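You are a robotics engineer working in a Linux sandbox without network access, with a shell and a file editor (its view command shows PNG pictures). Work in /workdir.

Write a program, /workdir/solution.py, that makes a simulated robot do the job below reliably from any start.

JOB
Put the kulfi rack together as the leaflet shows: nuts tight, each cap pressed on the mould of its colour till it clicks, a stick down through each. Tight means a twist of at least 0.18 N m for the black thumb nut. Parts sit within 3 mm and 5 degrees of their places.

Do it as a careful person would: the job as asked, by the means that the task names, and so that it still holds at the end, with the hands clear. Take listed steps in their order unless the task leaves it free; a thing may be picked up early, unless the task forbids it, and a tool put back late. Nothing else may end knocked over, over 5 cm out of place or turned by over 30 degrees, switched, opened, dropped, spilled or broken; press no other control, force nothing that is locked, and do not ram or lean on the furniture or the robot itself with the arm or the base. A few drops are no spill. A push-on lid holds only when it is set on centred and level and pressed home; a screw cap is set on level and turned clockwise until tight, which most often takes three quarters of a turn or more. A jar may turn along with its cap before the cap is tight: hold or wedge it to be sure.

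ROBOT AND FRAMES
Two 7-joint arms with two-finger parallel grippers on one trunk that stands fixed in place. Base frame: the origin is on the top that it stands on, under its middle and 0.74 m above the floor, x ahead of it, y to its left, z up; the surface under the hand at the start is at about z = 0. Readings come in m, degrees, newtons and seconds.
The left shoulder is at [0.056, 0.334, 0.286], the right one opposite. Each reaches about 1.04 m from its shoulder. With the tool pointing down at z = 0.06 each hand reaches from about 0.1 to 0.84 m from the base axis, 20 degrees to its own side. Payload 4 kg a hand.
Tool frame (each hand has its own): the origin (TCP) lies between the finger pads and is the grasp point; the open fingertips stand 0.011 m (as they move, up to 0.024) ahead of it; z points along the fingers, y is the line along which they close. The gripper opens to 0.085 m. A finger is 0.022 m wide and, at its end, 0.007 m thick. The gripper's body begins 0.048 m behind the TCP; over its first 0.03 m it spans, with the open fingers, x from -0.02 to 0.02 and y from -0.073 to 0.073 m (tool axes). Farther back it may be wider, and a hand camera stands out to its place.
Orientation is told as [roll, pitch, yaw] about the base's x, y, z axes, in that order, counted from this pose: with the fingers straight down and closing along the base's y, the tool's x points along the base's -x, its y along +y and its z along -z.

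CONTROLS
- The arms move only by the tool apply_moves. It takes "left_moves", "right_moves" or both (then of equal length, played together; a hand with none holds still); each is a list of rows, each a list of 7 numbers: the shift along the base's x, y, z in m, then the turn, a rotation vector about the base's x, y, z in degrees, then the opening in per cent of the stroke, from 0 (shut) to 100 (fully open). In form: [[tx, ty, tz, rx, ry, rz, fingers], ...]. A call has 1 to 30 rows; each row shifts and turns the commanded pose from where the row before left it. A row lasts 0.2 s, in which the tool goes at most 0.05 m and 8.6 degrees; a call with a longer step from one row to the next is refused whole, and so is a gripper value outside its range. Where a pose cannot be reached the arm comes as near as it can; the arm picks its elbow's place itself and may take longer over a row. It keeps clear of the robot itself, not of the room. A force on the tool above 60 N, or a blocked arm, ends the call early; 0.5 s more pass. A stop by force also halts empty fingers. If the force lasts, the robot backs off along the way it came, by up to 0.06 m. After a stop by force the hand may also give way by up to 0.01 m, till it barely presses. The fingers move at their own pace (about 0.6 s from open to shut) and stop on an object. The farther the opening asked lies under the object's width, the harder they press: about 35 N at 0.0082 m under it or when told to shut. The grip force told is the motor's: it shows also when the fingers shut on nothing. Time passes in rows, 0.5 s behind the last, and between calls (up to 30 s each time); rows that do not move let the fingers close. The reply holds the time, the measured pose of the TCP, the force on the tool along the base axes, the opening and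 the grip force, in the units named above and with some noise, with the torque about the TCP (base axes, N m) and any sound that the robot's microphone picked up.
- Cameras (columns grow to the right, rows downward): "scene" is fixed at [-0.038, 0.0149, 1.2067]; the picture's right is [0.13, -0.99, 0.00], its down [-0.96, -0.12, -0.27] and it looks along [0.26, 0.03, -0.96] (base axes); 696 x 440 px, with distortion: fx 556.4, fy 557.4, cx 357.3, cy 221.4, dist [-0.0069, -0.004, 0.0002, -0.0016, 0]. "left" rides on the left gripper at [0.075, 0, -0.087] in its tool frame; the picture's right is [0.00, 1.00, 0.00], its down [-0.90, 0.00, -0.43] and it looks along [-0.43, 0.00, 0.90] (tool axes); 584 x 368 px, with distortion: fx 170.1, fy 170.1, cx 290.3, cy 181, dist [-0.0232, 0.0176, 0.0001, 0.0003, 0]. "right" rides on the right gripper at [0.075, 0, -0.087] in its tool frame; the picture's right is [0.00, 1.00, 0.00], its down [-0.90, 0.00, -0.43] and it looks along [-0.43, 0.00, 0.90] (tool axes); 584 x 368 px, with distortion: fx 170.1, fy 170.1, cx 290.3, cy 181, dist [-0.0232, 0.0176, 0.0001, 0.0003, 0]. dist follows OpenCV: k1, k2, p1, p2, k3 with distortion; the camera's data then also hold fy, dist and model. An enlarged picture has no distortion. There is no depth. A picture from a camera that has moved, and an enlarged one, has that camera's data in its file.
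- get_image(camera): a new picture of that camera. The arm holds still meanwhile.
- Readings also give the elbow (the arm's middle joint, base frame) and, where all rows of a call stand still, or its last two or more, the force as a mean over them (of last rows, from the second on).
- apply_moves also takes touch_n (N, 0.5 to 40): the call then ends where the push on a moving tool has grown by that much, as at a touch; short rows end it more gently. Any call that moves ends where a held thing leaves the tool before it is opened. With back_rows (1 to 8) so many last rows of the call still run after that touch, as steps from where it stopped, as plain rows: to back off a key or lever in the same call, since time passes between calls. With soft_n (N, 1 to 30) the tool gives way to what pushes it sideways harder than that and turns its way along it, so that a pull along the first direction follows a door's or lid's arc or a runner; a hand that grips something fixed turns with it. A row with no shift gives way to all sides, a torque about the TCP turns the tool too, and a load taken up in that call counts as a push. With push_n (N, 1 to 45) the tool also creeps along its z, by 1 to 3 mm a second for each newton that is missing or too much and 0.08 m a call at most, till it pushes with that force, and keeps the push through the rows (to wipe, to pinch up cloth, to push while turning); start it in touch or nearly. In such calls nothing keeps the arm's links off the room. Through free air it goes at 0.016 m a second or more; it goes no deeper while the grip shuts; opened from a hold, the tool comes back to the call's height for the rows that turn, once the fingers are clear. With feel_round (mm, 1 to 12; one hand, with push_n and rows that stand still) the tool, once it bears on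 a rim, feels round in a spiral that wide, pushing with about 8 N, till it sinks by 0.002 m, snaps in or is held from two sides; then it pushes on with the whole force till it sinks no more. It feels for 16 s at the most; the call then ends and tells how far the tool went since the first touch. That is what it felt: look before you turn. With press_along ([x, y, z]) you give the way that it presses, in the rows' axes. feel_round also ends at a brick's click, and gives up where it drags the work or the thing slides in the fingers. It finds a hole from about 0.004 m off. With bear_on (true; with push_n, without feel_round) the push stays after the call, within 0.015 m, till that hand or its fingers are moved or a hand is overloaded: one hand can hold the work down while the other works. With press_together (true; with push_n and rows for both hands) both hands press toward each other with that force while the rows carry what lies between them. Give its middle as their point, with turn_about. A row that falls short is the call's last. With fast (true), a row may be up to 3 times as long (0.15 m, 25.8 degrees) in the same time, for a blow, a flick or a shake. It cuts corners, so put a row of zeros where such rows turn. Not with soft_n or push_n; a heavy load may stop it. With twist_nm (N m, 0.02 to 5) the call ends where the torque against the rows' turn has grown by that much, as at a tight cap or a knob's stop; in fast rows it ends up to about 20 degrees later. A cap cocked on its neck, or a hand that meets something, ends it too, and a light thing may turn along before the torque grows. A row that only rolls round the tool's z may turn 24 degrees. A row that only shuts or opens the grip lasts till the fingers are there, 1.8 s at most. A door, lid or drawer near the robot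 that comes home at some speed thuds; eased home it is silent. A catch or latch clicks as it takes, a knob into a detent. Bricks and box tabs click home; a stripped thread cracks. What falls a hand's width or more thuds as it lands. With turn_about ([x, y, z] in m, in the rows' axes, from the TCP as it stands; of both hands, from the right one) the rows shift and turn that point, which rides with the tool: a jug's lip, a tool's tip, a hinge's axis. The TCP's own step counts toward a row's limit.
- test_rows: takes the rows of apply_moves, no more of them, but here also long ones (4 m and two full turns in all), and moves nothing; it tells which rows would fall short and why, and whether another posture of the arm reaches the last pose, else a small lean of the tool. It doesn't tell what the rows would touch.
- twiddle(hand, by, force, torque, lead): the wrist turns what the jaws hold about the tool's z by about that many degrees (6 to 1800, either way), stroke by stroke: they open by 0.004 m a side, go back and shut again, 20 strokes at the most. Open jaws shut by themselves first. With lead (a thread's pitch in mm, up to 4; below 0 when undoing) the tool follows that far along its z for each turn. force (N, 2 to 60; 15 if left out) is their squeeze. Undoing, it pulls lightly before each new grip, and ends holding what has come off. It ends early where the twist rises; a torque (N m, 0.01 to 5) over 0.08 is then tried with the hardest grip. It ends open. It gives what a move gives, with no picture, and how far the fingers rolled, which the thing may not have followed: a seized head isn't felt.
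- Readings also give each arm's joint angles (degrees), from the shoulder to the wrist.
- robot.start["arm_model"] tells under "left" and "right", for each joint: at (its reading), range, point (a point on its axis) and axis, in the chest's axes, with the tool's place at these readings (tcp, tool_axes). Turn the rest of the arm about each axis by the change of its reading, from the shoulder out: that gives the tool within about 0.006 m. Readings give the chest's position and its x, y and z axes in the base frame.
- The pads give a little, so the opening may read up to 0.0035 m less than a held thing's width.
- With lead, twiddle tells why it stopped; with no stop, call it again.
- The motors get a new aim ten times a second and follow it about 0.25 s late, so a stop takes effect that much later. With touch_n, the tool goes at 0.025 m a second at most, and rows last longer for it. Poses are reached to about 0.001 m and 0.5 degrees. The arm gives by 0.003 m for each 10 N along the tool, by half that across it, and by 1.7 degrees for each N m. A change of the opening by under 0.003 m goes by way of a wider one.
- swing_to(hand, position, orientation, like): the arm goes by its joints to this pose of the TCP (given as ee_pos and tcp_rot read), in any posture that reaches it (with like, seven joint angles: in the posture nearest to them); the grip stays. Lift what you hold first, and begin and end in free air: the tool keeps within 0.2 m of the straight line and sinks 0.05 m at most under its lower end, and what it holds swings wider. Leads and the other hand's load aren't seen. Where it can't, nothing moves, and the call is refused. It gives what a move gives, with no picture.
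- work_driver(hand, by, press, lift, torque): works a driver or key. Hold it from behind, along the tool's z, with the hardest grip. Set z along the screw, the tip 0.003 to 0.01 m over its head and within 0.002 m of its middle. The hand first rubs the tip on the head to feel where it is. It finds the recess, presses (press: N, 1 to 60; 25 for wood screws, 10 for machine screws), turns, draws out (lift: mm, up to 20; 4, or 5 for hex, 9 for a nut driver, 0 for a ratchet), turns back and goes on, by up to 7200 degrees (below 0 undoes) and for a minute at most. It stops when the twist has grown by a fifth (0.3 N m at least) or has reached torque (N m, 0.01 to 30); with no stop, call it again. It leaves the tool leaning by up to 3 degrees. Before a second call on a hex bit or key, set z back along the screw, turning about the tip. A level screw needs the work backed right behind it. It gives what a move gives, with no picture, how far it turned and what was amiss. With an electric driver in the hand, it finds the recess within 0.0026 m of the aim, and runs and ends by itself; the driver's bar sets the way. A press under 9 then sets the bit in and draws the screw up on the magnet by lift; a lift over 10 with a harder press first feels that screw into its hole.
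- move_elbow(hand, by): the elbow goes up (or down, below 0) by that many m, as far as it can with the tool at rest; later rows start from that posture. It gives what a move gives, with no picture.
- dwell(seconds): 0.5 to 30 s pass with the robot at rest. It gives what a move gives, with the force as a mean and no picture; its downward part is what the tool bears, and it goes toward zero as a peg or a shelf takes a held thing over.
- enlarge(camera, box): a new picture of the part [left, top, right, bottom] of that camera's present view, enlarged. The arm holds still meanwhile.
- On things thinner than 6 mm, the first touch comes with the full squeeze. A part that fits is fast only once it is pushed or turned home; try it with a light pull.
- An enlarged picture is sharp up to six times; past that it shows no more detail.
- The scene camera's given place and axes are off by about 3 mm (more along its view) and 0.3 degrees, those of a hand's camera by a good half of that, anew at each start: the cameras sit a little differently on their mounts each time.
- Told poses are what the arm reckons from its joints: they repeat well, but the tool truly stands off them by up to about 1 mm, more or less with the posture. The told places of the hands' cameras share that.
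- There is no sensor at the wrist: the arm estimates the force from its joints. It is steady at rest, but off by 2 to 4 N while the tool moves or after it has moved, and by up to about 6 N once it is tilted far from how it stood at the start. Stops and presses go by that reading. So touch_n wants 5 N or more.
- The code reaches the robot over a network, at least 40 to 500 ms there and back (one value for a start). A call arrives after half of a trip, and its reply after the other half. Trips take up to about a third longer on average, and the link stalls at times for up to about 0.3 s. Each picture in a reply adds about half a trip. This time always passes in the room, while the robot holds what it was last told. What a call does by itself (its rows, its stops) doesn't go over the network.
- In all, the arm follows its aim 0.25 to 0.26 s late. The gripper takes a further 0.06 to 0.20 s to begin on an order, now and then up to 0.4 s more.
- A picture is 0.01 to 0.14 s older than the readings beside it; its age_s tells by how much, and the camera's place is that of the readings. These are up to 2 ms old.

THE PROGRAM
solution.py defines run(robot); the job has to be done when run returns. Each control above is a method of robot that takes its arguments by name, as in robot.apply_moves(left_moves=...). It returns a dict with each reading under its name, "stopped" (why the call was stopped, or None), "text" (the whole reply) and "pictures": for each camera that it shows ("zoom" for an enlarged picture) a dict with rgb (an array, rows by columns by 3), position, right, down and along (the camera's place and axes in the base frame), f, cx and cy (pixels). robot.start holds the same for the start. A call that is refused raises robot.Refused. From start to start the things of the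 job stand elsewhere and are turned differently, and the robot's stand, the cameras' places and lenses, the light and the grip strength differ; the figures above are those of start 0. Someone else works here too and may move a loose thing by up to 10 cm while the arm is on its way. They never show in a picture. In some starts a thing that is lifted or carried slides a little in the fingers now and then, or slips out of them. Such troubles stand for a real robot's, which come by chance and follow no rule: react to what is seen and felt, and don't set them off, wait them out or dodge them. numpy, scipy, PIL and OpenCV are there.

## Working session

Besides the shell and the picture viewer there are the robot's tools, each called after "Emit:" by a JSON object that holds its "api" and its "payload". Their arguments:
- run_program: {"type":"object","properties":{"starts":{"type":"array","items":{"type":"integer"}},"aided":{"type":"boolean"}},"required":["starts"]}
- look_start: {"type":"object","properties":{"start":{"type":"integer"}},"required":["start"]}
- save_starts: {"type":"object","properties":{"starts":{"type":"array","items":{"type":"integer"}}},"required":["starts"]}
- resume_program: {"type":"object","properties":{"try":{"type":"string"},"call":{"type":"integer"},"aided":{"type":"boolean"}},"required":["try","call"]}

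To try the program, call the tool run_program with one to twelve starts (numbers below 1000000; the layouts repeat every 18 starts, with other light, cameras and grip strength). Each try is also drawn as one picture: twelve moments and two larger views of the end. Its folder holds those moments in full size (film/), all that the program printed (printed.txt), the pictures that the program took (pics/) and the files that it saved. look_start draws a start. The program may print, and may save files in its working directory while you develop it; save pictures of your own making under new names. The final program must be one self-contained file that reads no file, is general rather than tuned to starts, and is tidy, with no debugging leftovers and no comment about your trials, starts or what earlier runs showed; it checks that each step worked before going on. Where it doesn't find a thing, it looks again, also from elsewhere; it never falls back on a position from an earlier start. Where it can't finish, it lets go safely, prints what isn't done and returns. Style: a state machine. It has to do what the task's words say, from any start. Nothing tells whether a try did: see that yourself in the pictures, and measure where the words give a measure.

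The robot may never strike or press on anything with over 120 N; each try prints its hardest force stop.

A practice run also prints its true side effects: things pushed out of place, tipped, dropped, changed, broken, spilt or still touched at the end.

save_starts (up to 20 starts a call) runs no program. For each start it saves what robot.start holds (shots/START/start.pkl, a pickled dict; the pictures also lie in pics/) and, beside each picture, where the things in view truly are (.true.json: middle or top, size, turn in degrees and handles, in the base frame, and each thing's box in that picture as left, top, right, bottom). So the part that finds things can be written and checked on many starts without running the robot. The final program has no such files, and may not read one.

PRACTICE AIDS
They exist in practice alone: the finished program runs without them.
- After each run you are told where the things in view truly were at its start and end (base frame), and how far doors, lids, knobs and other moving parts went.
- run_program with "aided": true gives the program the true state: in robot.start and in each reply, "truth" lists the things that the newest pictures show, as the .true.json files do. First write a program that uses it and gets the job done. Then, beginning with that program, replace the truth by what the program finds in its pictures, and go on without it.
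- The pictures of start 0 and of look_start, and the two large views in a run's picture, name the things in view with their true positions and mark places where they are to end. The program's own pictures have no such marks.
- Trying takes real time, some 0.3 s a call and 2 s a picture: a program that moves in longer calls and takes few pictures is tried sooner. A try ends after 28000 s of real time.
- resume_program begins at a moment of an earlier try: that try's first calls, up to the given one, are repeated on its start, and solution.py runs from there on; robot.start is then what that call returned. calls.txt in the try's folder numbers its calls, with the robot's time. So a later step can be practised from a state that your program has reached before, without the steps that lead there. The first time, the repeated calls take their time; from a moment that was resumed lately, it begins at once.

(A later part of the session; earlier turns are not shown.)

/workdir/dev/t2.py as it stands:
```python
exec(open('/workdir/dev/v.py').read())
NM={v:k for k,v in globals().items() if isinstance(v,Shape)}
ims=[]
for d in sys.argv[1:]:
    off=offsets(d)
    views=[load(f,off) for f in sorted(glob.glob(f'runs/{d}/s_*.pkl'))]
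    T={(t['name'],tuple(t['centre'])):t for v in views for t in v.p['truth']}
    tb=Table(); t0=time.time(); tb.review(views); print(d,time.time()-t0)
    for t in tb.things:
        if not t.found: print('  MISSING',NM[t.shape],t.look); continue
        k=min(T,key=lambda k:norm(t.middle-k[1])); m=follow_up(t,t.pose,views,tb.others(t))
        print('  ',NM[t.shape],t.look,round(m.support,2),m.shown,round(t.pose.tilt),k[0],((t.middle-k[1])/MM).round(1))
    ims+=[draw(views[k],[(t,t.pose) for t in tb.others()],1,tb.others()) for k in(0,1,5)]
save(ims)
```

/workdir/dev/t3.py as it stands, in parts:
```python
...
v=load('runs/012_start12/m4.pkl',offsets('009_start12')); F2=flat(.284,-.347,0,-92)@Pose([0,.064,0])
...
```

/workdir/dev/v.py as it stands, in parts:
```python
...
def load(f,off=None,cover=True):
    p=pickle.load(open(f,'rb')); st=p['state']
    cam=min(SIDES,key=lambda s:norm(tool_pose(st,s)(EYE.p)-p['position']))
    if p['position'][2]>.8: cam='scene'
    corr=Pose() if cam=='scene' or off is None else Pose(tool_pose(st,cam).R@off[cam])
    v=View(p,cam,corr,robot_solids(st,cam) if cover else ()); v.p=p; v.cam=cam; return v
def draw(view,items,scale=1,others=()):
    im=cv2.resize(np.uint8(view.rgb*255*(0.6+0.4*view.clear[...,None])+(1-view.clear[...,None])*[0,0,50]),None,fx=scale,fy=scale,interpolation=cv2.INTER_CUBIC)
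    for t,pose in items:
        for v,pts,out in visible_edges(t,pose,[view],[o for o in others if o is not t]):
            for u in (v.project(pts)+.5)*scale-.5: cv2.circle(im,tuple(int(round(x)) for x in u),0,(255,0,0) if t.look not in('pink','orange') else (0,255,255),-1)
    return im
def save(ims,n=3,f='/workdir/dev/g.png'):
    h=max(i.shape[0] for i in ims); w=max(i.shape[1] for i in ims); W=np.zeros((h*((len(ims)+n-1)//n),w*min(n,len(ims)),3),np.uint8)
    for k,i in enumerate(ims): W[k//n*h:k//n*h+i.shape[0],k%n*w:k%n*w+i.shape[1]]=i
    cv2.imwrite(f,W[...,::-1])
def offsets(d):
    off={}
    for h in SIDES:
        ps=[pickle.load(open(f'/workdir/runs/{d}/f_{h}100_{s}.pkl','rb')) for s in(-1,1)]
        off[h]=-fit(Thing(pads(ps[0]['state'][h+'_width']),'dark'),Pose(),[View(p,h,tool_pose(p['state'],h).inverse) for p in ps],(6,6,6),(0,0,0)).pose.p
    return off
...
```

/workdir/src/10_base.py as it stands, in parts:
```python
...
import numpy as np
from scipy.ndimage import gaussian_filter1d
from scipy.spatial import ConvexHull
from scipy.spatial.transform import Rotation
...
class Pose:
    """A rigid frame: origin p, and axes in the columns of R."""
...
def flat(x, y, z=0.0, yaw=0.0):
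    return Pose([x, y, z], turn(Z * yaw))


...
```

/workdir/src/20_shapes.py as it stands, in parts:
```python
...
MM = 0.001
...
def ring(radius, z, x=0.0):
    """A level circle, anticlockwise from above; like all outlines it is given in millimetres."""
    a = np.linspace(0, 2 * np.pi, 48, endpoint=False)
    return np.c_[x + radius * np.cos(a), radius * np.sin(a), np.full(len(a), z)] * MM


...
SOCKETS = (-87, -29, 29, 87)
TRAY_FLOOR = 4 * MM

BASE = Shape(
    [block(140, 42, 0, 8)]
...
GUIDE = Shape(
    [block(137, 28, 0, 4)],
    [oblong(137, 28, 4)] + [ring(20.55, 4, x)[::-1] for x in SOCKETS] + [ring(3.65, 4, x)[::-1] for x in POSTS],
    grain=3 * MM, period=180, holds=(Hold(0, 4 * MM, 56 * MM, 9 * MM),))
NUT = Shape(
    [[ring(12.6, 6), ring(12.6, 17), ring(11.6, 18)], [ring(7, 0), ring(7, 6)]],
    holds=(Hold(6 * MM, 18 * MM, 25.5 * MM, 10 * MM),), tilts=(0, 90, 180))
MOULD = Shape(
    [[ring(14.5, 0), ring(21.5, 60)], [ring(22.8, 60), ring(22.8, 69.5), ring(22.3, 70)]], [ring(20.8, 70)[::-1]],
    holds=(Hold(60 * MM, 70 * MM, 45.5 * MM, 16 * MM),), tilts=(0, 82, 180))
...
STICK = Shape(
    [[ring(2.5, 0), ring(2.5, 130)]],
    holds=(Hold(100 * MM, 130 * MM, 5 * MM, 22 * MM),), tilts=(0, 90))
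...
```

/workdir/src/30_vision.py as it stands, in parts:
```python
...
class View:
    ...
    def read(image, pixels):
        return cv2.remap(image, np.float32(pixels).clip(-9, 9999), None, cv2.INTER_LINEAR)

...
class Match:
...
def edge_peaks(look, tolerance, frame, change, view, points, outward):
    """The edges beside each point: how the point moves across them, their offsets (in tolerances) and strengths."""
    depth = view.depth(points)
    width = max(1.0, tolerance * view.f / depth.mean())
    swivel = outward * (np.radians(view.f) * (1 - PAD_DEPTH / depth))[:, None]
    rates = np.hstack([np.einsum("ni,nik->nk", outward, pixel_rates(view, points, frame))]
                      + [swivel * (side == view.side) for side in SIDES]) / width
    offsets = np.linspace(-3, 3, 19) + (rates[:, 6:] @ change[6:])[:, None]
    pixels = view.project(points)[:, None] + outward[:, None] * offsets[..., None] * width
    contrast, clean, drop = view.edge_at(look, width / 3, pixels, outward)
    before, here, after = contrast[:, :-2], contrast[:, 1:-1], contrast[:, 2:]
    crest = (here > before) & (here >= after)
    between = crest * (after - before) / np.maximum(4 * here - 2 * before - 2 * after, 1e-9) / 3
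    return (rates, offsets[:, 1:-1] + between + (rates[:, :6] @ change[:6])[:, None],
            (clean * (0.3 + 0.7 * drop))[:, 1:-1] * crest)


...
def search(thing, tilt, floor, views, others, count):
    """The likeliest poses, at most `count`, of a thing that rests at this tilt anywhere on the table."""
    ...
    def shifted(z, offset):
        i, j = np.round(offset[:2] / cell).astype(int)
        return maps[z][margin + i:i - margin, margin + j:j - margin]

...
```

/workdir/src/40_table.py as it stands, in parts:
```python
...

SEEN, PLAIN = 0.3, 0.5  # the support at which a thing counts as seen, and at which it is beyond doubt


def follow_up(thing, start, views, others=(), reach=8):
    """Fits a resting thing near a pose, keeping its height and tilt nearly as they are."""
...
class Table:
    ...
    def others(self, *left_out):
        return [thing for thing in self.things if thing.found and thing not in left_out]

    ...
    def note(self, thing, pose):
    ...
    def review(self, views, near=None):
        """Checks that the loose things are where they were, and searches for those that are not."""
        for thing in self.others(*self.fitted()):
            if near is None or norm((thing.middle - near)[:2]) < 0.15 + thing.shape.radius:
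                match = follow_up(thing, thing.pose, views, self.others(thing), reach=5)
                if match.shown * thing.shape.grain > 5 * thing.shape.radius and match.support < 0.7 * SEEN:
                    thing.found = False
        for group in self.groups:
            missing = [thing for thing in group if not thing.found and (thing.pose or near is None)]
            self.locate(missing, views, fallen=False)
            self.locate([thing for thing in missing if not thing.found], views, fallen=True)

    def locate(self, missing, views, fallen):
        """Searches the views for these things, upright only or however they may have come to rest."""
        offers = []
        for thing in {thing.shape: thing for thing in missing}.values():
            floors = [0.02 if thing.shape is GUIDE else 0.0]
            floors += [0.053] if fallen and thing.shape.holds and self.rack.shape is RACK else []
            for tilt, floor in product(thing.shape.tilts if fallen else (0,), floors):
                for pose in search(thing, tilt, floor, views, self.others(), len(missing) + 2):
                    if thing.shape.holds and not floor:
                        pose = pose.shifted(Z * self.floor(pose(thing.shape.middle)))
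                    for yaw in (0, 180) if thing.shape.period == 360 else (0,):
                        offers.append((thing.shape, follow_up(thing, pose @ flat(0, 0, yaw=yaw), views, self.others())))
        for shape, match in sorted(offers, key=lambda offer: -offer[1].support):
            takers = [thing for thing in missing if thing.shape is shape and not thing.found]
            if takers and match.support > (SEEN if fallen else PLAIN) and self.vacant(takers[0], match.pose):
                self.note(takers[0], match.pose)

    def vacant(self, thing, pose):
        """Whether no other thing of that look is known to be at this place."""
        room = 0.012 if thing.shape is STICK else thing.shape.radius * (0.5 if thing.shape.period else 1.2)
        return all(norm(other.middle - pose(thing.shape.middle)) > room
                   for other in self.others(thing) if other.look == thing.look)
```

View /workdir/dev/g.png

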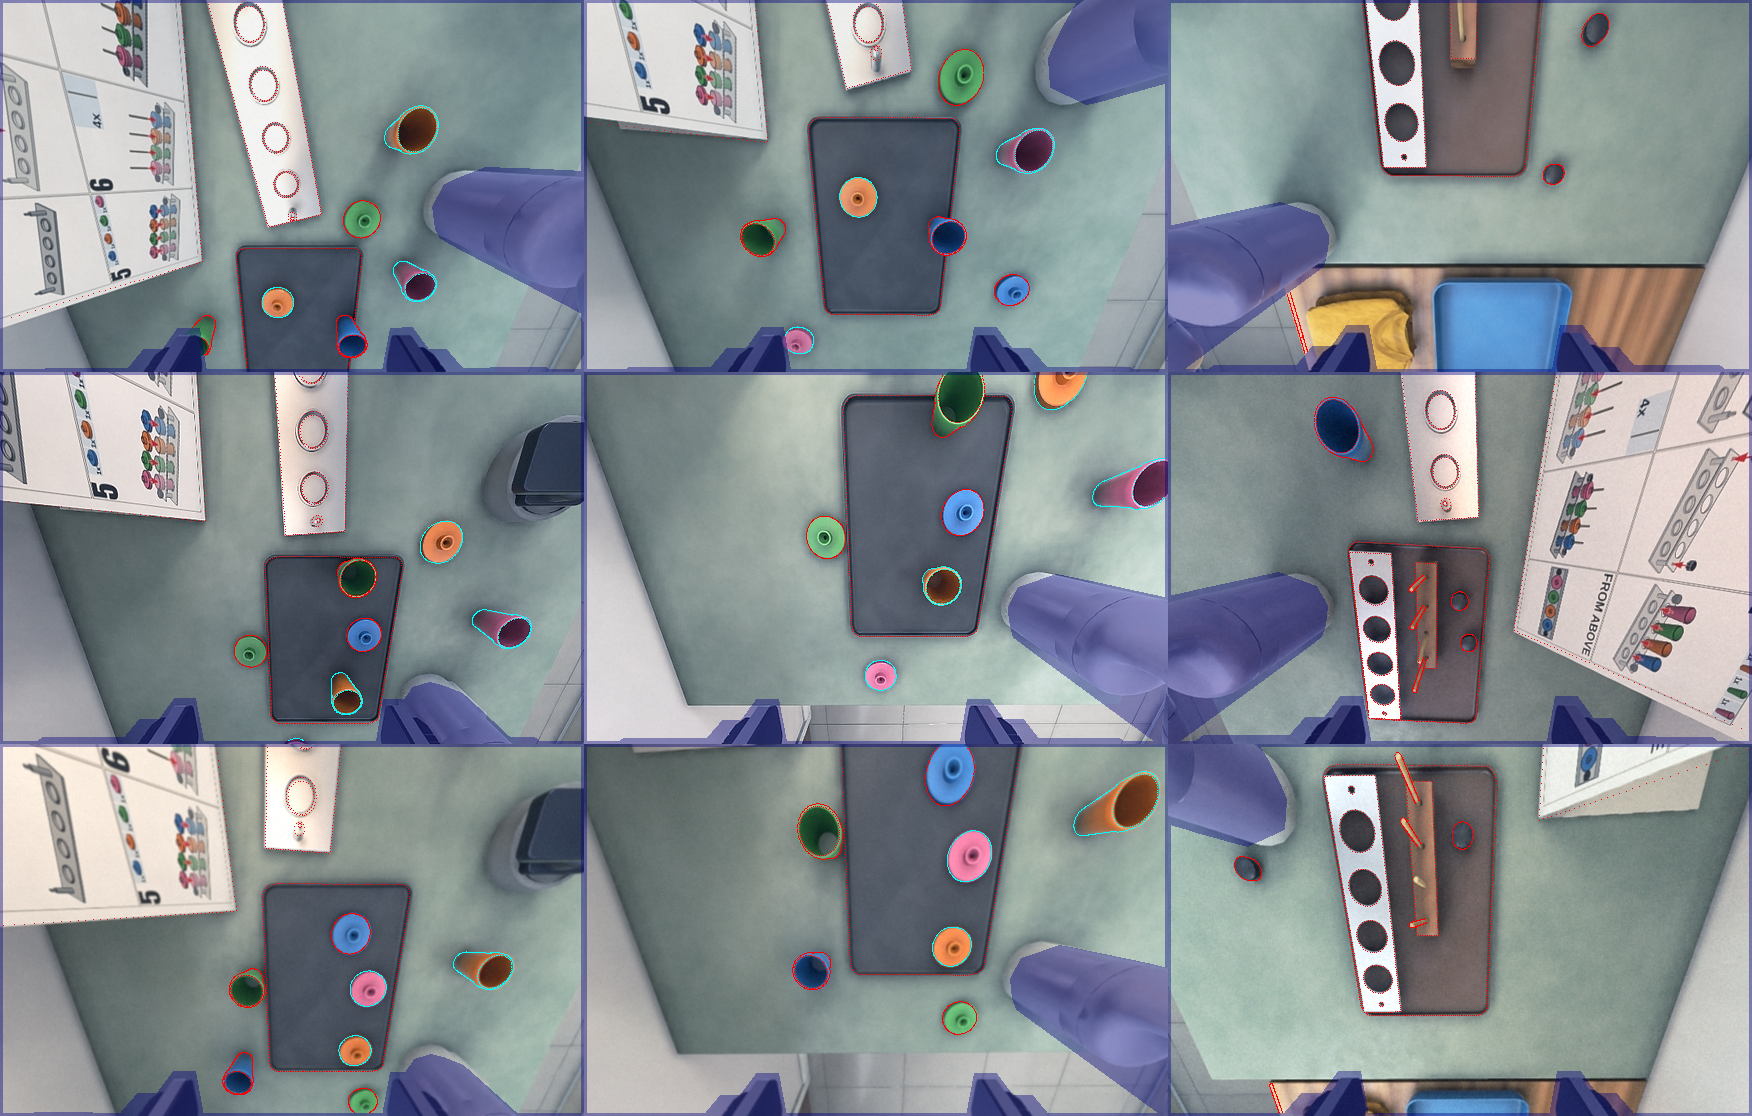

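```bash
cd /workdir; cat dev/t3.py; python - <<'E'
exec(open('/workdir/dev/v.py').read())
d='016_start11'
off=offsets(d)
views=[load(f,off) for f in sorted(glob.glob(f'runs/{d}/s_*.pkl'))]
T={(t['name'],tuple(t['centre'])):t for v in views for t in v.p['truth']}
for k in T: print(k)
print(list(T.values())[0])
save([draw(v,[]) for v in views],3)
E
```

```text
exec(open('/workdir/dev/v.py').read())
d='016_start6'; off=offsets(d)
views=[load(f,off) for f in sorted(glob.glob(f'runs/{d}/s_*.pkl'))]
g=fit(Thing('g',GUIDE,'bright'),flat(.172,-.392,.02,-93),views[5:7],(5,5,0),(0,0,3)).pose
F=(g@Pose([0,.064,0])).at_height(0)
v=load('runs/012_start12/m4.pkl',offsets('009_start12')); F2=flat(.284,-.347,0,-92)@Pose([0,.064,0])
save([ortho(views[5],F,12,170,110,.6),ortho(views[6],F,34,170,110,.6),ortho(v,F2,20,170,110,.6),ortho(v,F2,34,170,110,.6),ortho(views[0],Pose(),120,170,110,.6),ortho(views[4],Pose(),120,170,110,.6)],3)
('kulfi rack base', (0.284, -0.136, 0.031))
('holed guide', (0.182, -0.453, 0.022))
('pink kulfi mould', (0.104, -0.114, 0.035))
('bamboo stick', (0.255, -0.342, 0.069))
('green kulfi mould', (0.358, 0.167, 0.035))
('bamboo stick', (0.255, -0.381, 0.069))
('orange kulfi mould', (0.04, 0.143, 0.035))
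('bamboo stick', (0.259, -0.423, 0.069))
('blue kulfi mould', (0.382, 0.311, 0.035))
('bamboo stick', (0.256, -0.462, 0.069))
('black thumb nut', (0.304, -0.368, 0.013))
('black thumb nut', (0.032, -0.402, 0.009))
('pink mould cap', (0.183, 0.182, 0.016))
('green mould cap', (0.164, 0.401, 0.012))
('orange mould cap', (0.192, 0.29, 0.016))
('blue mould cap', (0.216, 0.103, 0.016))
{'name': 'kulfi rack base', 'centre': [0.284, -0.136, 0.031], 'size': [0.28, 0.084, 0.062], 'yaw': -93.0, 'tilt': 0, 'foot_top_z': [0.0, 0.063]}
```

View /workdir/dev/g.png

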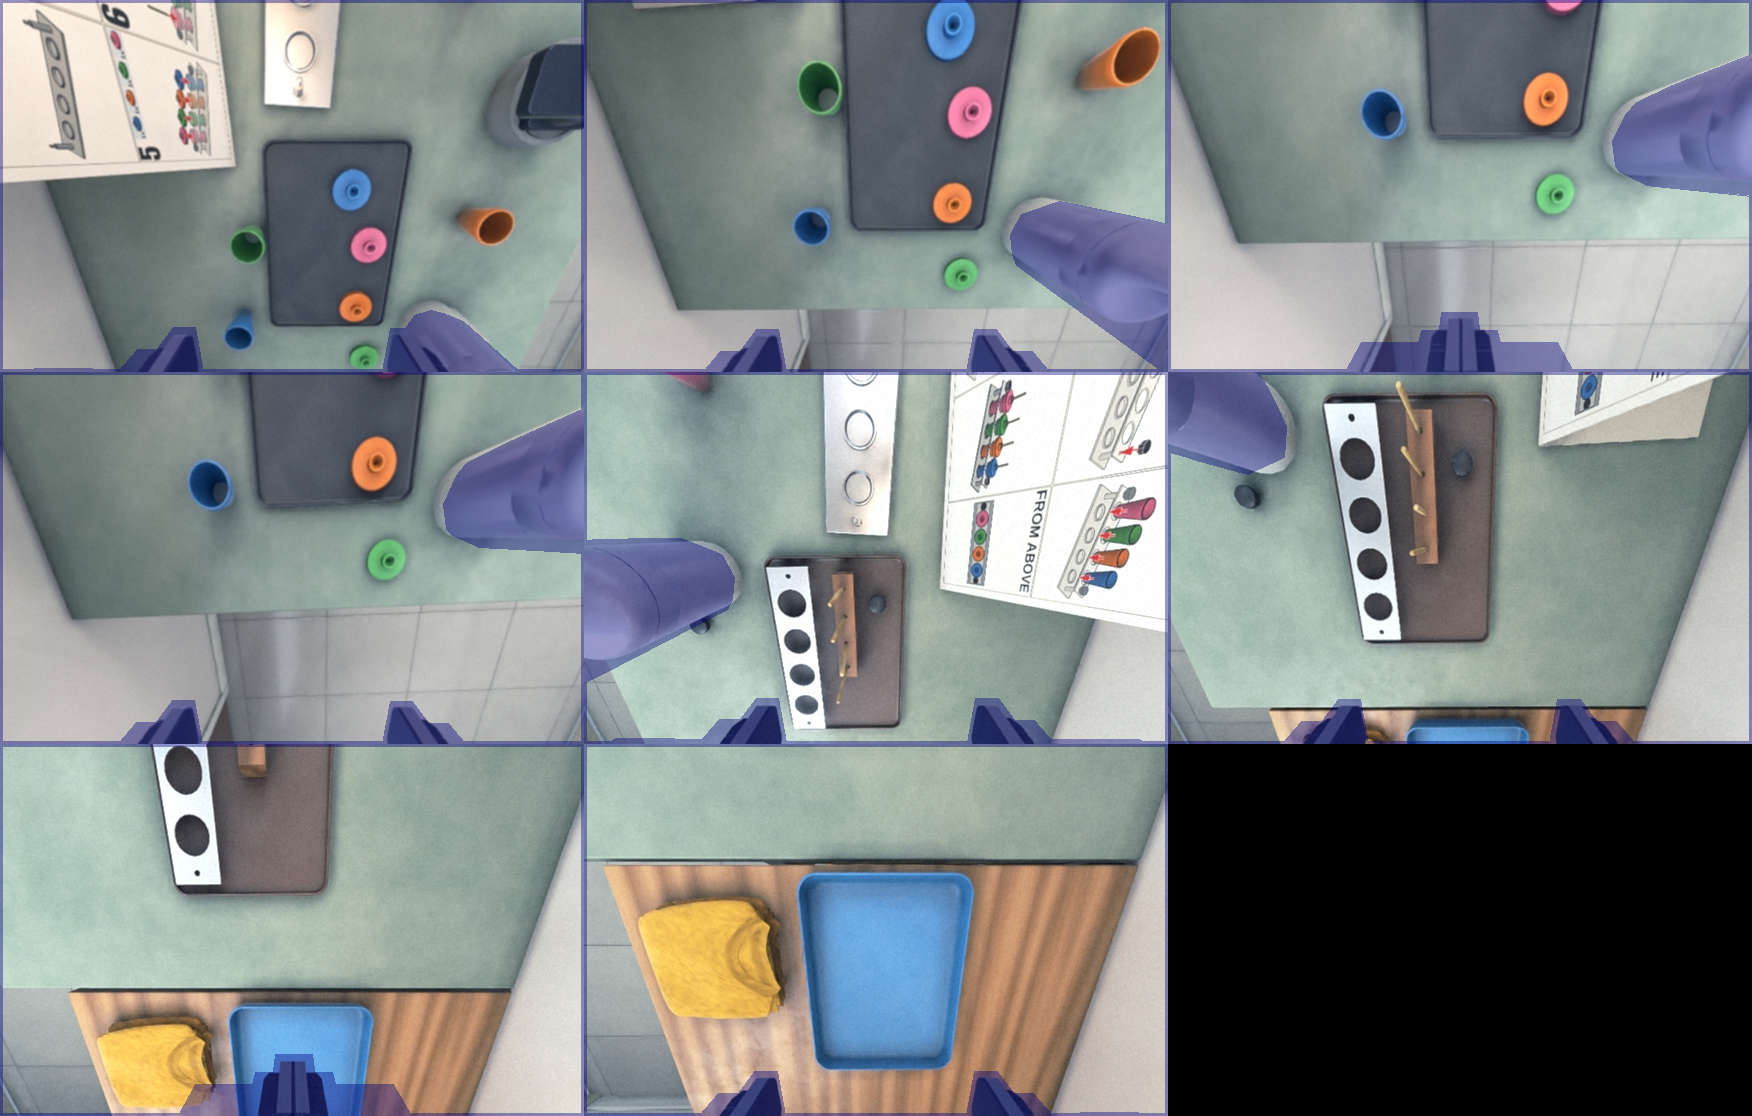

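```bash
cd /workdir; python - <<'E'
import re
def sub(f,a,b):
    s=open(f).read(); assert a in s,(f,a); open(f,'w').write(s.replace(a,b))
sub('src/10_base.py','from scipy.ndimage import gaussian_filter1d\n','')
sub('src/20_shapes.py','[[ring(14.5, 0), ring(21.5, 60)], [ring(22.8, 60),','[[ring(14.2, 0), ring(22.1, 60)], [ring(22.8, 60),')
sub('src/20_shapes.py','TRAY_FLOOR = 4 * MM\n','TRAY_FLOOR = 4 * MM\nSTICK_HOLES = [Pose([x * MM, 12 * MM, TRAY_FLOOR]) for x in (-110, -70, -30, 10)]  # in the brown tray\'s block\n')
sub('src/30_vision.py','''    before, here, after = contrast''','''    drop = cv2.dilate(drop, np.ones((1, 1 + 2 * int(1 + 5 / width)), np.uint8))  # colour is less sharp than brightness
    before, here, after = contrast''')
s=open('src/40_table.py').read()
i=s.index('        for group in self.groups:\n            missing'); j=s.index('    def vacant')
s=s[:i]+'''        for group in self.groups:
            self.locate([thing for thing in group if not thing.found and (thing.pose or near is None)], views)

    def guesses(self, thing, views):
        """Rough poses at which a thing may be; one that was seen before and is lost may also have fallen over."""
        shape, tray = thing.shape, self.trays[1]
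        if shape is STICK and tray.found:
            yield from (tray.pose @ hole for hole in STICK_HOLES)
        floors = [0.02 if shape is GUIDE else 0.0]
        if thing.pose and shape.holds:
            floors.append(0.053)
        for tilt, floor in product(shape.tilts if thing.pose else (0,), floors):
            for pose in search(thing, tilt, floor, views, self.others(), 8 if shape is NUT else 3):
                if shape.holds and not floor:
                    pose = pose.shifted(Z * self.floor(pose(shape.middle)))
                yield pose
                if shape.period == 360:
                    yield pose @ flat(0, 0, yaw=180)

    def locate(self, missing, views):
        """Searches the views for these things; the best match is taken first."""
        offers = [(thing.shape, follow_up(thing, pose, views, self.others()))
                  for thing in {thing.shape: thing for thing in missing}.values()
                  for pose in self.guesses(thing, views)]
        for shape, match in sorted(offers, key=lambda offer: -merit(offer[1])):
            takers = [thing for thing in missing if thing.shape is shape and not thing.found]
            if takers and merit(match) > FOUND and self.vacant(takers[0], match.pose):
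                self.note(takers[0], match.pose)

'''+s[j:]
s=s.replace('''SEEN, PLAIN = 0.3, 0.5  # the support at which a thing counts as seen, and at which it is beyond doubt
''','''SEEN, FOUND = 0.3, 0.38  # the support that a thing needs where it is expected, and anywhere else


def merit(match):
    """A match's support, less a little where it has the thing fallen over."""
    return match.support - 0.08 * (match.pose.tilt > 20)
''')
open('src/40_table.py','w').write(s)
E
time python dev/t2.py 016_start3 016_start6 016_start11
python - <<'E'
import pickle,glob,numpy as np
for k in range(0,36):
    s=pickle.load(open(f'/workdir/shots/{k}/start.pkl','rb'))
    if k<20: print(k,s['left_ee_pos'],s['left_tcp_rot'],s['left_joint angles'][2],s['left_joint angles'][6],s['right_ee_pos'],s['right_tcp_rot'],s['right_joint angles'][2],s['right_joint angles'][6],s['chest position'])
E
```

```text
016_start3 15.723896741867065
   LEAFLET bright 0.62 190 0 kulfi rack base [200.9 -14.1 101.2]
   BASE bright 0.74 663 0 kulfi rack base [ 1.2 -0.  -0.2]
   GUIDE bright 0.89 644 0 holed guide [-0.4 -0.5 -0.1]
   BLACK_TRAY dark 0.67 776 0 orange mould cap [-34.2  48.3 -14.2]
   BROWN_TRAY dark 0.66 718 0 bamboo stick [-11.1  10.3 -51.4]
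   CAP pink 0.69 522 0 pink mould cap [0.3 0.  0. ]
   MOULD pink 0.54 663 0 pink kulfi mould [ 1.9  1.2 -0.2]
   CAP green 0.72 372 0 green mould cap [ 1.9  1.  -0.6]
   MOULD green 0.57 839 0 green kulfi mould [ 1.2  0.1 -0.1]
   CAP orange 0.75 558 0 orange mould cap [ 1.2  0.7 -0.1]
   MOULD orange 0.64 325 0 orange kulfi mould [1.5 0.1 0.1]
   CAP blue 0.81 493 0 blue mould cap [ 2.5  0.7 -0.2]
   MOULD blue 0.66 981 0 blue kulfi mould [ 1.3  0.9 -0.3]
   STICK bamboo 0.67 208 1 bamboo stick [-0.9  1.2  0.5]
   STICK bamboo 0.5 208 1 bamboo stick [-1.3  3.6  0.6]
   STICK bamboo 0.4 340 0 bamboo stick [-0.8  1.   0.6]
   STICK bamboo 0.73 210 1 bamboo stick [-1.9 -1.   0.6]
   NUT black 0.79 262 0 black thumb nut [-0.8 -0.2 -0.3]
   NUT black 0.77 202 0 black thumb nut [-1.5 -1.1 -0.4]
016_start6 14.257200241088867
   LEAFLET bright 0.64 325 0 kulfi rack base [220.2 -94.6 101.6]
   BASE bright 0.75 1114 0 kulfi rack base [-0.9 -1.4  0.5]
   GUIDE bright 0.88 1206 0 holed guide [-1.4 -2.7 -0.4]
   BLACK_TRAY dark 0.71 964 0 blue mould cap [ 53.8  25.3 -14.4]
   BROWN_TRAY dark 0.57 1233 0 bamboo stick [-10.9   8.  -52.2]
   CAP pink 0.86 590 0 pink mould cap [-0.9 -1.5 -0.4]
   MOULD pink 0.55 595 0 pink kulfi mould [-0.3 -1.7 -0. ]
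   CAP green 0.72 534 0 green mould cap [-0.7 -1.6 -0.3]
   MOULD green 0.74 564 0 green kulfi mould [-0.2 -1.5  0.1]
   CAP orange 0.8 432 0 orange mould cap [-0.9 -2.1  0.3]
   MOULD orange 0.78 1262 0 orange kulfi mould [-0.4 -1.7  0.2]
   CAP blue 0.74 372 0 blue mould cap [-0.6 -2.  -0.2]
   MOULD blue 0.56 644 0 blue kulfi mould [-1.7 -1.2 -0.5]
   STICK bamboo 0.6 415 1 bamboo stick [-2.4 -2.2 -0.2]
   STICK bamboo 0.54 488 1 bamboo stick [-1.6 -2.2 -0.3]
   STICK bamboo 0.54 574 1 bamboo stick [-1.7 -1.6 -0.3]
   STICK bamboo 0.47 585 1 bamboo stick [-2.4 -1.2 -0.1]
   NUT black 0.57 303 0 black thumb nut [-1.2 -2.  -0.4]
   NUT black 0.5 303 0 black thumb nut [ 0.1  0.4 -0.1]
016_start11 14.431244373321533
   LEAFLET bright 0.55 190 0 kulfi rack base [199.2   1.8 101.5]
   BASE bright 0.62 487 0 kulfi rack base [ 0.1 -1.   0.9]
   GUIDE bright 0.86 1007 0 holed guide [-0.8  0.  -0.2]
   BLACK_TRAY dark 0.6 823 0 pink mould cap [ 58.   -0.  -13.8]
   BROWN_TRAY dark 0.56 1025 0 bamboo stick [-10.4  10.8 -52.4]
   CAP pink 0.7 436 0 pink mould cap [ 0.6 -3.5 -0.1]
  MISSING MOULD pink
   CAP green 0.7 716 0 green mould cap [ 1.6 -2.9 -0.3]
   MOULD green 0.5 649 0 green kulfi mould [ 1.6 -2.5 -0. ]
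   CAP orange 0.78 744 0 orange mould cap [ 0.7 -3.4  0. ]
   MOULD orange 0.47 665 0 orange kulfi mould [ 1.6 -3.5 -0.1]
   CAP blue 0.74 338 0 blue mould cap [ 1.8 -3.2  0. ]
   MOULD blue 0.56 1291 0 blue kulfi mould [ 1.6 -1.3 -0.1]
   STICK bamboo 0.61 415 1 bamboo stick [ 0.   0.7 -0.5]
   STICK bamboo 0.61 416 1 bamboo stick [-0.7  0.9 -0.1]
   STICK bamboo 0.59 416 0 bamboo stick [-2.   1.  -0.2]
   STICK bamboo 0.52 415 0 bamboo stick [-1.9  0.4 -0.2]
   NUT black 0.68 155 0 black thumb nut [ 0.6 -0.4 -0.1]
   NUT black 0.47 202 0 black thumb nut [-0.   2.  -0.1]
0 [0.4589, 0.2913, 0.2578] [0.0, 0.0, 0.1] -75.4 140.1 [0.4402, -0.1326, 0.2973] [0.0, 0.0, 0.0] -39.2 139.5 [-0.0001, 0.0, 0.2859]
1 [0.4181, 0.1901, 0.2751] [0.0, -0.1, 0.0] -34.1 149.2 [0.4347, -0.1495, 0.2745] [-0.1, 0.0, 0.1] -40.4 140.4 [0.0001, -0.0001, 0.2858]
2 [0.455, 0.066, 0.2601] [0.0, 0.0, 0.1] -20.6 138.1 [0.4714, -0.2715, 0.2698] [0.0, -0.1, 0.0] -82.0 133.1 [0.0, -0.0001, 0.2858]
3 [0.4073, 0.4764, 0.3139] [-0.1, -0.1, 0.0] 31.4 -150.5 [0.3737, 0.0449, 0.275] [0.0, 0.0, 0.0] 0.6 130.3 [-0.0001, 0.0, 0.2858]
4 [0.5372, 0.0828, 0.2881] [0.0, 0.0, 0.1] -28.7 141.4 [0.4705, -0.4137, 0.3344] [0.0, 0.0, 0.2] 79.3 146.8 [-0.0001, 0.0001, 0.2858]
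5 [0.4305, 0.1611, 0.2976] [0.0, 0.0, 0.0] -48.3 139.8 [0.4697, -0.2734, 0.2715] [0.0, 0.0, -0.1] -82.5 133.2 [0.0001, 0.0, 0.2857]
6 [0.4771, 0.2608, 0.2545] [0.0, -0.1, 0.1] -30.8 159.3 [0.4538, -0.0778, 0.2179] [0.1, -0.1, 0.0] -23.9 136.7 [-0.0, 0.0002, 0.2858]
7 [0.3632, 0.098, 0.3482] [0.1, 0.1, 0.0] -15.2 139.8 [0.4783, -0.2583, 0.3061] [0.0, -0.1, 0.0] -77.5 137.5 [0.0, -0.0001, 0.2857]
8 [0.3764, -0.0045, 0.2543] [0.0, 0.0, 0.0] 1.9 134.2 [0.2811, -0.751, 0.2497] [0.0, 0.0, 0.0] 12.9 -112.4 [0.0001, 0.0, 0.2857]
9 [0.541, 0.0474, 0.2901] [0.0, 0.0, 0.0] -16.9 143.2 [0.4348, -0.3263, 0.2794] [0.0, 0.0, 0.0] -93.7 134.2 [0.0001, 0.0001, 0.2858]
10 [0.445, 0.1152, 0.2706] [0.0, 0.0, 0.0] -30.2 140.0 [0.3434, -0.1537, 0.3339] [0.0, 0.0, 0.0] -16.9 146.9 [-0.0001, -0.0001, 0.2858]
11 [0.4575, 0.0491, 0.2182] [0.0, 0.0, 0.1] -25.8 132.8 [0.4363, -0.3973, 0.2431] [0.0, 0.0, 0.1] 81.5 -134.1 [0.0001, 0.0001, 0.2856]
12 [0.4656, 0.2804, 0.2949] [0.0, -0.1, 0.0] -64.2 149.0 [0.4316, -0.1579, 0.2922] [0.0, 0.0, 0.0] -40.6 142.4 [-0.0001, -0.0001, 0.2858]
13 [0.4437, 0.1214, 0.2821] [0.0, 0.0, 0.1] -30.7 140.8 [0.397, -0.2321, 0.3345] [0.1, 0.0, 0.2] -74.5 144.7 [0.0002, -0.0001, 0.2858]
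14 [0.5366, 0.0864, 0.302] [-0.2, 0.1, 0.0] -30.5 141.4 [0.4296, -0.3337, 0.3204] [0.0, -0.1, 0.0] 78.7 136.8 [-0.0001, 0.0, 0.2858]
15 [0.4412, 0.1287, 0.3078] [0.0, 0.0, 0.0] -30.0 142.7 [0.482, -0.252, 0.3004] [0.1, -0.1, -0.1] -76.4 136.7 [-0.0001, 0.0, 0.2858]
16 [0.4241, 0.1771, 0.3049] [0.0, 0.2, 0.0] -37.9 146.9 [0.473, -0.2679, 0.2465] [0.0, 0.0, 0.0] -53.8 149.0 [0.0001, -0.0, 0.2856]
17 [0.3734, -0.0478, 0.2589] [0.0, 0.0, 0.0] -3.3 128.5 [0.4829, -0.5766, 0.2649] [0.0, 0.0, 0.0] 28.9 -138.0 [-0.0002, 0.0, 0.2857]
18 [0.4398, 0.3195, 0.2705] [0.0, -0.1, 0.1] -84.4 140.1 [0.4517, -0.0868, 0.2808] [0.1, -0.1, 0.0] -27.9 138.0 [0.0, 0.0, 0.2859]
19 [0.3834, 0.254, 0.3236] [-0.1, 0.0, 0.1] -48.2 161.0 [0.3638, -0.096, 0.3399] [0.0, 0.0, 0.1] -15.3 139.6 [-0.0, 0.0, 0.286]
real	0m52.792s
user	0m53.483s
sys	0m1.140s
```

```bash
cd /workdir; python - <<'E'
import pickle,glob,numpy as np
for k in range(0,36):
    s=pickle.load(open(f'/workdir/shots/{k}/start.pkl','rb'))
    for h in('left','right'):
        q=s[h+'_joint angles']
        if abs(q[2])>75 or q[1]<0: print(k,h,s[h+'_ee_pos'],q,s[h+'_elbow'])
print([k for k in s])
E
cat runs/016_start4/printed.txt | head -30; sed -n '/^def run/,$p' runs/016_start4/solution.py; cat runs/017_start11/printed.txt | tail -8
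```

```text
0 left [0.4589, 0.2913, 0.2578] [-41.6, 34.4, -75.4, 96.3, 34.2, 76.6, 140.1] [0.2272, 0.492, 0.6368]
2 right [0.4714, -0.2715, 0.2698] [-38.4, 39.9, -82.0, 92.2, 39.8, 83.1, 133.1] [0.2609, -0.5031, 0.6129]
4 right [0.4705, -0.4137, 0.3344] [119.2, -46.4, 79.3, 85.6, 46.4, 100.7, 146.8] [0.2161, -0.5869, 0.5809]
5 right [0.4697, -0.2734, 0.2715] [-39.0, 39.9, -82.5, 92.3, 39.7, 83.4, 133.2] [0.259, -0.5052, 0.613]
7 right [0.4783, -0.2583, 0.3061] [-34.8, 35.4, -77.5, 85.7, 34.6, 86.2, 137.5] [0.2499, -0.475, 0.632]
9 right [0.4348, -0.3263, 0.2794] [-52.2, 41.8, -93.7, 98.0, 41.8, 86.5, 134.2] [0.2201, -0.555, 0.6039]
11 right [0.4363, -0.3973, 0.2431] [44.3, 30.2, 81.5, 104.5, -31.3, 73.3, -134.1] [0.2229, -0.1859, 0.646]
14 right [0.4296, -0.3337, 0.3204] [120.6, -39.8, 78.7, 96.2, 39.0, 92.3, 136.8] [0.2042, -0.5531, 0.6129]
15 right [0.482, -0.252, 0.3004] [-33.2, 35.9, -76.4, 85.7, 34.8, 85.5, 136.7] [0.2569, -0.4708, 0.63]
18 left [0.4398, 0.3195, 0.2705] [-50.4, 35.8, -84.4, 98.3, 36.3, 80.0, 140.1] [0.205, 0.5231, 0.6309]
20 right [0.4541, -0.299, 0.2491] [-44.9, 43.3, -87.6, 98.3, 43.8, 82.2, 130.9] [0.2528, -0.538, 0.5959]
24 right [0.4435, -0.1215, 0.287] [-14.4, 38.6, -77.3, 86.1, 37.6, 85.2, 116.8] [0.3069, -0.4039, 0.6189]
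26 right [0.4166, -0.3507, 0.3206] [116.1, -40.1, 76.0, 98.1, 38.9, 92.6, 137.9] [0.186, -0.564, 0.6119]
35 right [0.3787, -0.3897, 0.3126] [106.6, -44.4, 67.4, 104.1, 40.4, 94.9, 137.5] [0.1521, -0.6048, 0.5911]
['stopped', 'text', 't', 'left_ee_pos', 'left_tcp_rot', 'left_contact_force', 'left_ft_torque', 'left_width', 'left_gripper_force', 'left_joint angles', 'left_elbow', 'right_ee_pos', 'right_tcp_rot', 'right_contact_force', 'right_ft_torque', 'right_width', 'right_gripper_force', 'right_joint angles', 'right_elbow', 'chest position', 'chest axes', 'pictures', 'arm_model']
def run(robot):
    b=B(robot)
    for h,s in(('left',1),('right',-1)):
        p=b.pos(h); b.go(h,[p[0],p[1],.34],tag=''); b.go(h,[.3,.65*s,.33],down(90*s),step=.049,tag='')
    p=robot.start['pictures']['scene']; b.pic('scene','sc0',[0,0,696,440])
    for h,s in(('left',1),('right',-1)):
        for k,y in enumerate((.14,.31,.48,.65)):
            b.go(h,[.3,y*s,.33],down(90*s),g=0 if k==2 else 100,step=.049,tag='')
            b.pic(h,f's_{h}{k}',[108,0,473,230])
            if k==0:
                for sg in(-1,1): b.zoom(h,f'f_{h}100_{sg}',b.pos(h)+b.R(h)@[0.011,sg*.0465,-0.008],0.01)
            if k==2: b.zoom(h,f'f_{h}0_0',b.pos(h)+b.R(h)@[0.011,0,0.003],0.01)
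go t 8.4 [0.251, 0.549, 0.1397] [-0.2, 0.1, 60.1] F [-0.9, -0.6, -0.5] T [-0.04, -0.27, 0.22] w 0.0852 0.1 []
go t 10.6 [0.2986, -0.1502, 0.2592] [-0.1, 0.0, 0.1] F [0.7, -0.3, 2.9] T [0.11, 0.01, -0.17] w 0.0852 0.0 []
swing 19.1 [-75.  35.   0. 119. -35. 112. -15.] [-73.4, 34.8, 1.9, 118.8, -34.7, 112.9, -13.6] [-0.2  0.1 -0.1] None
swing 21.9 [-42.  12.   0. 119. -48. 107. -35.] [-41.8, 12.1, 0.5, 119.5, -47.8, 107.1, -35.3] [-0.2  0.   0.1] None
swing 25.2 [-92.  32.   0. 128. -77.  95. -20.] [-91.2, 31.4, 1.8, 128.0, -77.2, 95.6, -19.8] [-0.2  0.   0. ] None
swing 28.0 [ -90.   30.    0.  132. -111.   83.  -16.] [-88.0, 29.8, 2.2, 132.5, -111.0, 84.3, -16.8] [0.2 0.1 0.3] None
```

```bash
cd /workdir; python - <<'E'
import pickle,glob
for f in ['runs/009_start12/n0.pkl','runs/009_start12/b0_a.pkl','runs/009_start12/h0.pkl','runs/016_start3/s_left0.pkl','runs/016_start3/f_left100_1.pkl']+glob.glob('runs/012_start12/*.pkl')[:6]:
    p=pickle.load(open(f,'rb')); print(f,p['rgb'].shape,p['f'],p['cx'],p['cy'],p['along'])
s=pickle.load(open('shots/3/start.pkl','rb')); print({k:v for k,v in s['pictures']['left'].items() if k!='rgb'})
E
sed -n '/^def run/,$p' runs/013_start12/solution.py; tail -12 runs/012_start12/printed.txt | cut -c1-330; head -8 runs/016_start3/calls.txt; ls runs/016_start3/pics | head
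```

```text
runs/009_start12/n0.pkl (372, 584, 3) 1019.5 293.7 252.9 [-0.0757  0.4233 -0.9028]
runs/009_start12/b0_a.pkl (372, 584, 3) 779.3 299.4 -10.0 [-3.000e-04 -4.313e-01 -9.022e-01]
runs/009_start12/h0.pkl (441, 696, 3) 1088.3 389.2 307.4 [ 0.2978  0.0356 -0.954 ]
runs/016_start3/s_left0.pkl (372, 584, 3) 271.7 291.9 292.0 [ 0.0029  0.4354 -0.9002]
runs/016_start3/f_left100_1.pkl (372, 584, 3) 1012.7 -186.8 -60.8 [ 0.0021  0.4332 -0.9013]
runs/012_start12/m4.pkl (372, 584, 3) 314.1 292.6 225.2 [-0.4304  0.0065 -0.9026]
runs/012_start12/m1.pkl (372, 584, 3) 638.7 291.7 103.8 [ 0.0019  0.4288 -0.9034]
runs/012_start12/m3.pkl (372, 584, 3) 453.0 291.6 144.9 [ 0.0114  0.4298 -0.9029]
runs/012_start12/m5.pkl (372, 584, 3) 525.0 292.9 126.8 [-0.4381  0.0199 -0.8987]
runs/012_start12/m6.pkl (372, 584, 3) 314.1 292.6 225.2 [-0.4335  0.0154 -0.901 ]
runs/012_start12/m2.pkl (372, 584, 3) 224.5 292.5 213.8 [ 0.005   0.4281 -0.9038]
{'position': array([0.3323, 0.4763, 0.4007]), 'right': array([-0.0012,  1.    , -0.0015]), 'down': array([0.9025, 0.0017, 0.4307]), 'along': array([ 4.307e-01, -8.000e-04, -9.025e-01]), 'f': 170.1, 'cx': 290.3, 'cy': 181.0, 'fy': 170.1, 'dist': array([-0.0232,  0.0176,  0.0001,  0.0003,  0.    ]), 'model': 'radial', 'age_s': 0.02}
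def run(robot):
    b=B(robot); h='right'; P=np.array([.3509,-.1525,.088])
    def roll(a,g,rate=23.5,tag='',**kw):
        n=int(np.ceil(abs(a)/rate)); b.grip[h]=g
        r=b.rows(h,[[0,0,0,*(b.R(h)[:,2]*a/n),g]]*n,**kw); b.sync(h)
        if tag: b.show(h,tag,r)
        return r
    b.go(h,g=42,tag='')
    for k in range(6):
        roll(-280,42)
        b.go(h,P-[0,0,.00078*k+.0004],down(b.st['right_tcp_rot'][2]),tag='')
        b.go(h,g=26,tag='grip')
        r=roll(280,26,tag='roll',twist_nm=0.25)
    b.tr('nut',h); b.tr('base',h)
    b.go(h,g=42,tag=''); roll(-300,42); b.go(h,P-[0,0,.005],down(b.st['right_tcp_rot'][2]),tag=''); b.go(h,g=0,tag='grip')
    roll(190,0,tag='r')
    for k in range(22):
        roll(4,0); r=b.up(robot.dwell(seconds=0.5)); print(b.st['right_tcp_rot'][2],b.st['right_ft_torque'][2],r.get('heard'),end=' | ')
        if k%4==3: b.tr('nut',h); b.tr('base',h)
fine 7 [0.3 0.2 0. ] [-0.1  0.  -0.2] [-0.9, -0.8, -0.4]
grip t 369.4 [0.3679, -0.2417, 0.1349] [-0.3, 0.0, 177.7] F [-0.7, 0.1, -0.6] T [0.1, -0.05, 0.12] w 0.0048 38.6 []
lift t 371.6 [0.3674, -0.2426, 0.2004] [0.3, 0.2, 178.1] F [1.0, 0.3, 0.0] T [-0.07, 0.16, 0.04] w 0.0048 38.6 []
  TRUE [([0.367, -0.243, 0.214], -92.0, 1, [0.149, 0.279]), ([0.365, -0.282, 0.069], -93.0, 2, [0.004, 0.134]), ([0.362, -0.32, 0.069], -93.0, 0, [0.004, 0.134]), ([0.362, -0.36, 0.069], -93.0, 2, [0.004, 0.134])]
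fine 7 [-0.4 -0.3 -0.2] [0.1 0.1 0. ] [0.5, 0.5, 0.5]
  TRUE [([0.351, -0.057, 0.168], -92.0, 2, [0.103, 0.234]), ([0.365, -0.282, 0.069], -93.0, 2, [0.004, 0.134]), ([0.362, -0.32, 0.069], -93.0, 0, [0.004, 0.134]), ([0.362, -0.36, 0.069], -93.0, 2, [0.004, 0.134])]
stick t 390.6 [0.3528, -0.0572, 0.1431] [0.0, -0.2, 178.0] F [-1.4, -0.7, 1.9] T [-0.01, -0.05, -0.03] w 0.0048 38.7 ["stopped in row 3 (right hand): the force on the tool changed by as much as was asked; the commanded pose now lies on the row's line, as far along as the tool got"]
  TRUE [([0.352, -0.058, 0.077], -92.0, 2, [0.012, 0.142]), ([0.365, -0.282, 0.069], -93.0, 2, [0.004, 0.134]), ([0.362, -0.32, 0.069], -93.0, 0, [0.004, 0.134]), ([0.362, -0.36, 0.069], -93.0, 2, [0.004, 0.134])]
stick t 392.5 [0.3538, -0.0569, 0.1429] [0.0, 0.3, 178.0] F [-0.7, -0.4, 2.7] T [-0.13, -0.01, 0.04] w 0.0048 38.8 ["stopped in row 1 (right hand): the force on the tool changed by as much as was asked; the commanded pose now lies on the row's line, as far along as the tool got"]
  TRUE [([0.352, -0.057, 0.077], -92.0, 3, [0.012, 0.142]), ([0.365, -0.282, 0.069], -93.0, 2, [0.004, 0.134]), ([0.362, -0.32, 0.069], -93.0, 0, [0.004, 0.134]), ([0.362, -0.36, 0.069], -93.0, 2, [0.004, 0.134])]
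open t 394.2 [0.3527, -0.0571, 0.1429] [0.0, 0.2, 178.0] F [-1.4, 0.2, 1.0] T [-0.14, -0.26, 0.01] w 0.0259 0.0 []
  TRUE [([0.353, -0.056, 0.077], -93.0, 3, [0.012, 0.142]), ([0.365, -0.282, 0.069], -93.0, 2, [0.004, 0.134]), ([0.362, -0.32, 0.069], -93.0, 0, [0.004, 0.134]), ([0.362, -0.36, 0.069], -93.0, 2, [0.004, 0.134])]
1 1.0 s apply_moves
2 3.9 s apply_moves
3 5.2 s apply_moves
4 9.5 s apply_moves
5 9.6 s enlarge
6 11.6 s apply_moves
7 11.7 s enlarge
8 11.8 s enlarge
000_left.json
000_left.png
000_right.json
000_right.png
000_scene.json
000_scene.png
006_zoom.json
006_zoom.png
009_zoom.json
009_zoom.png
```

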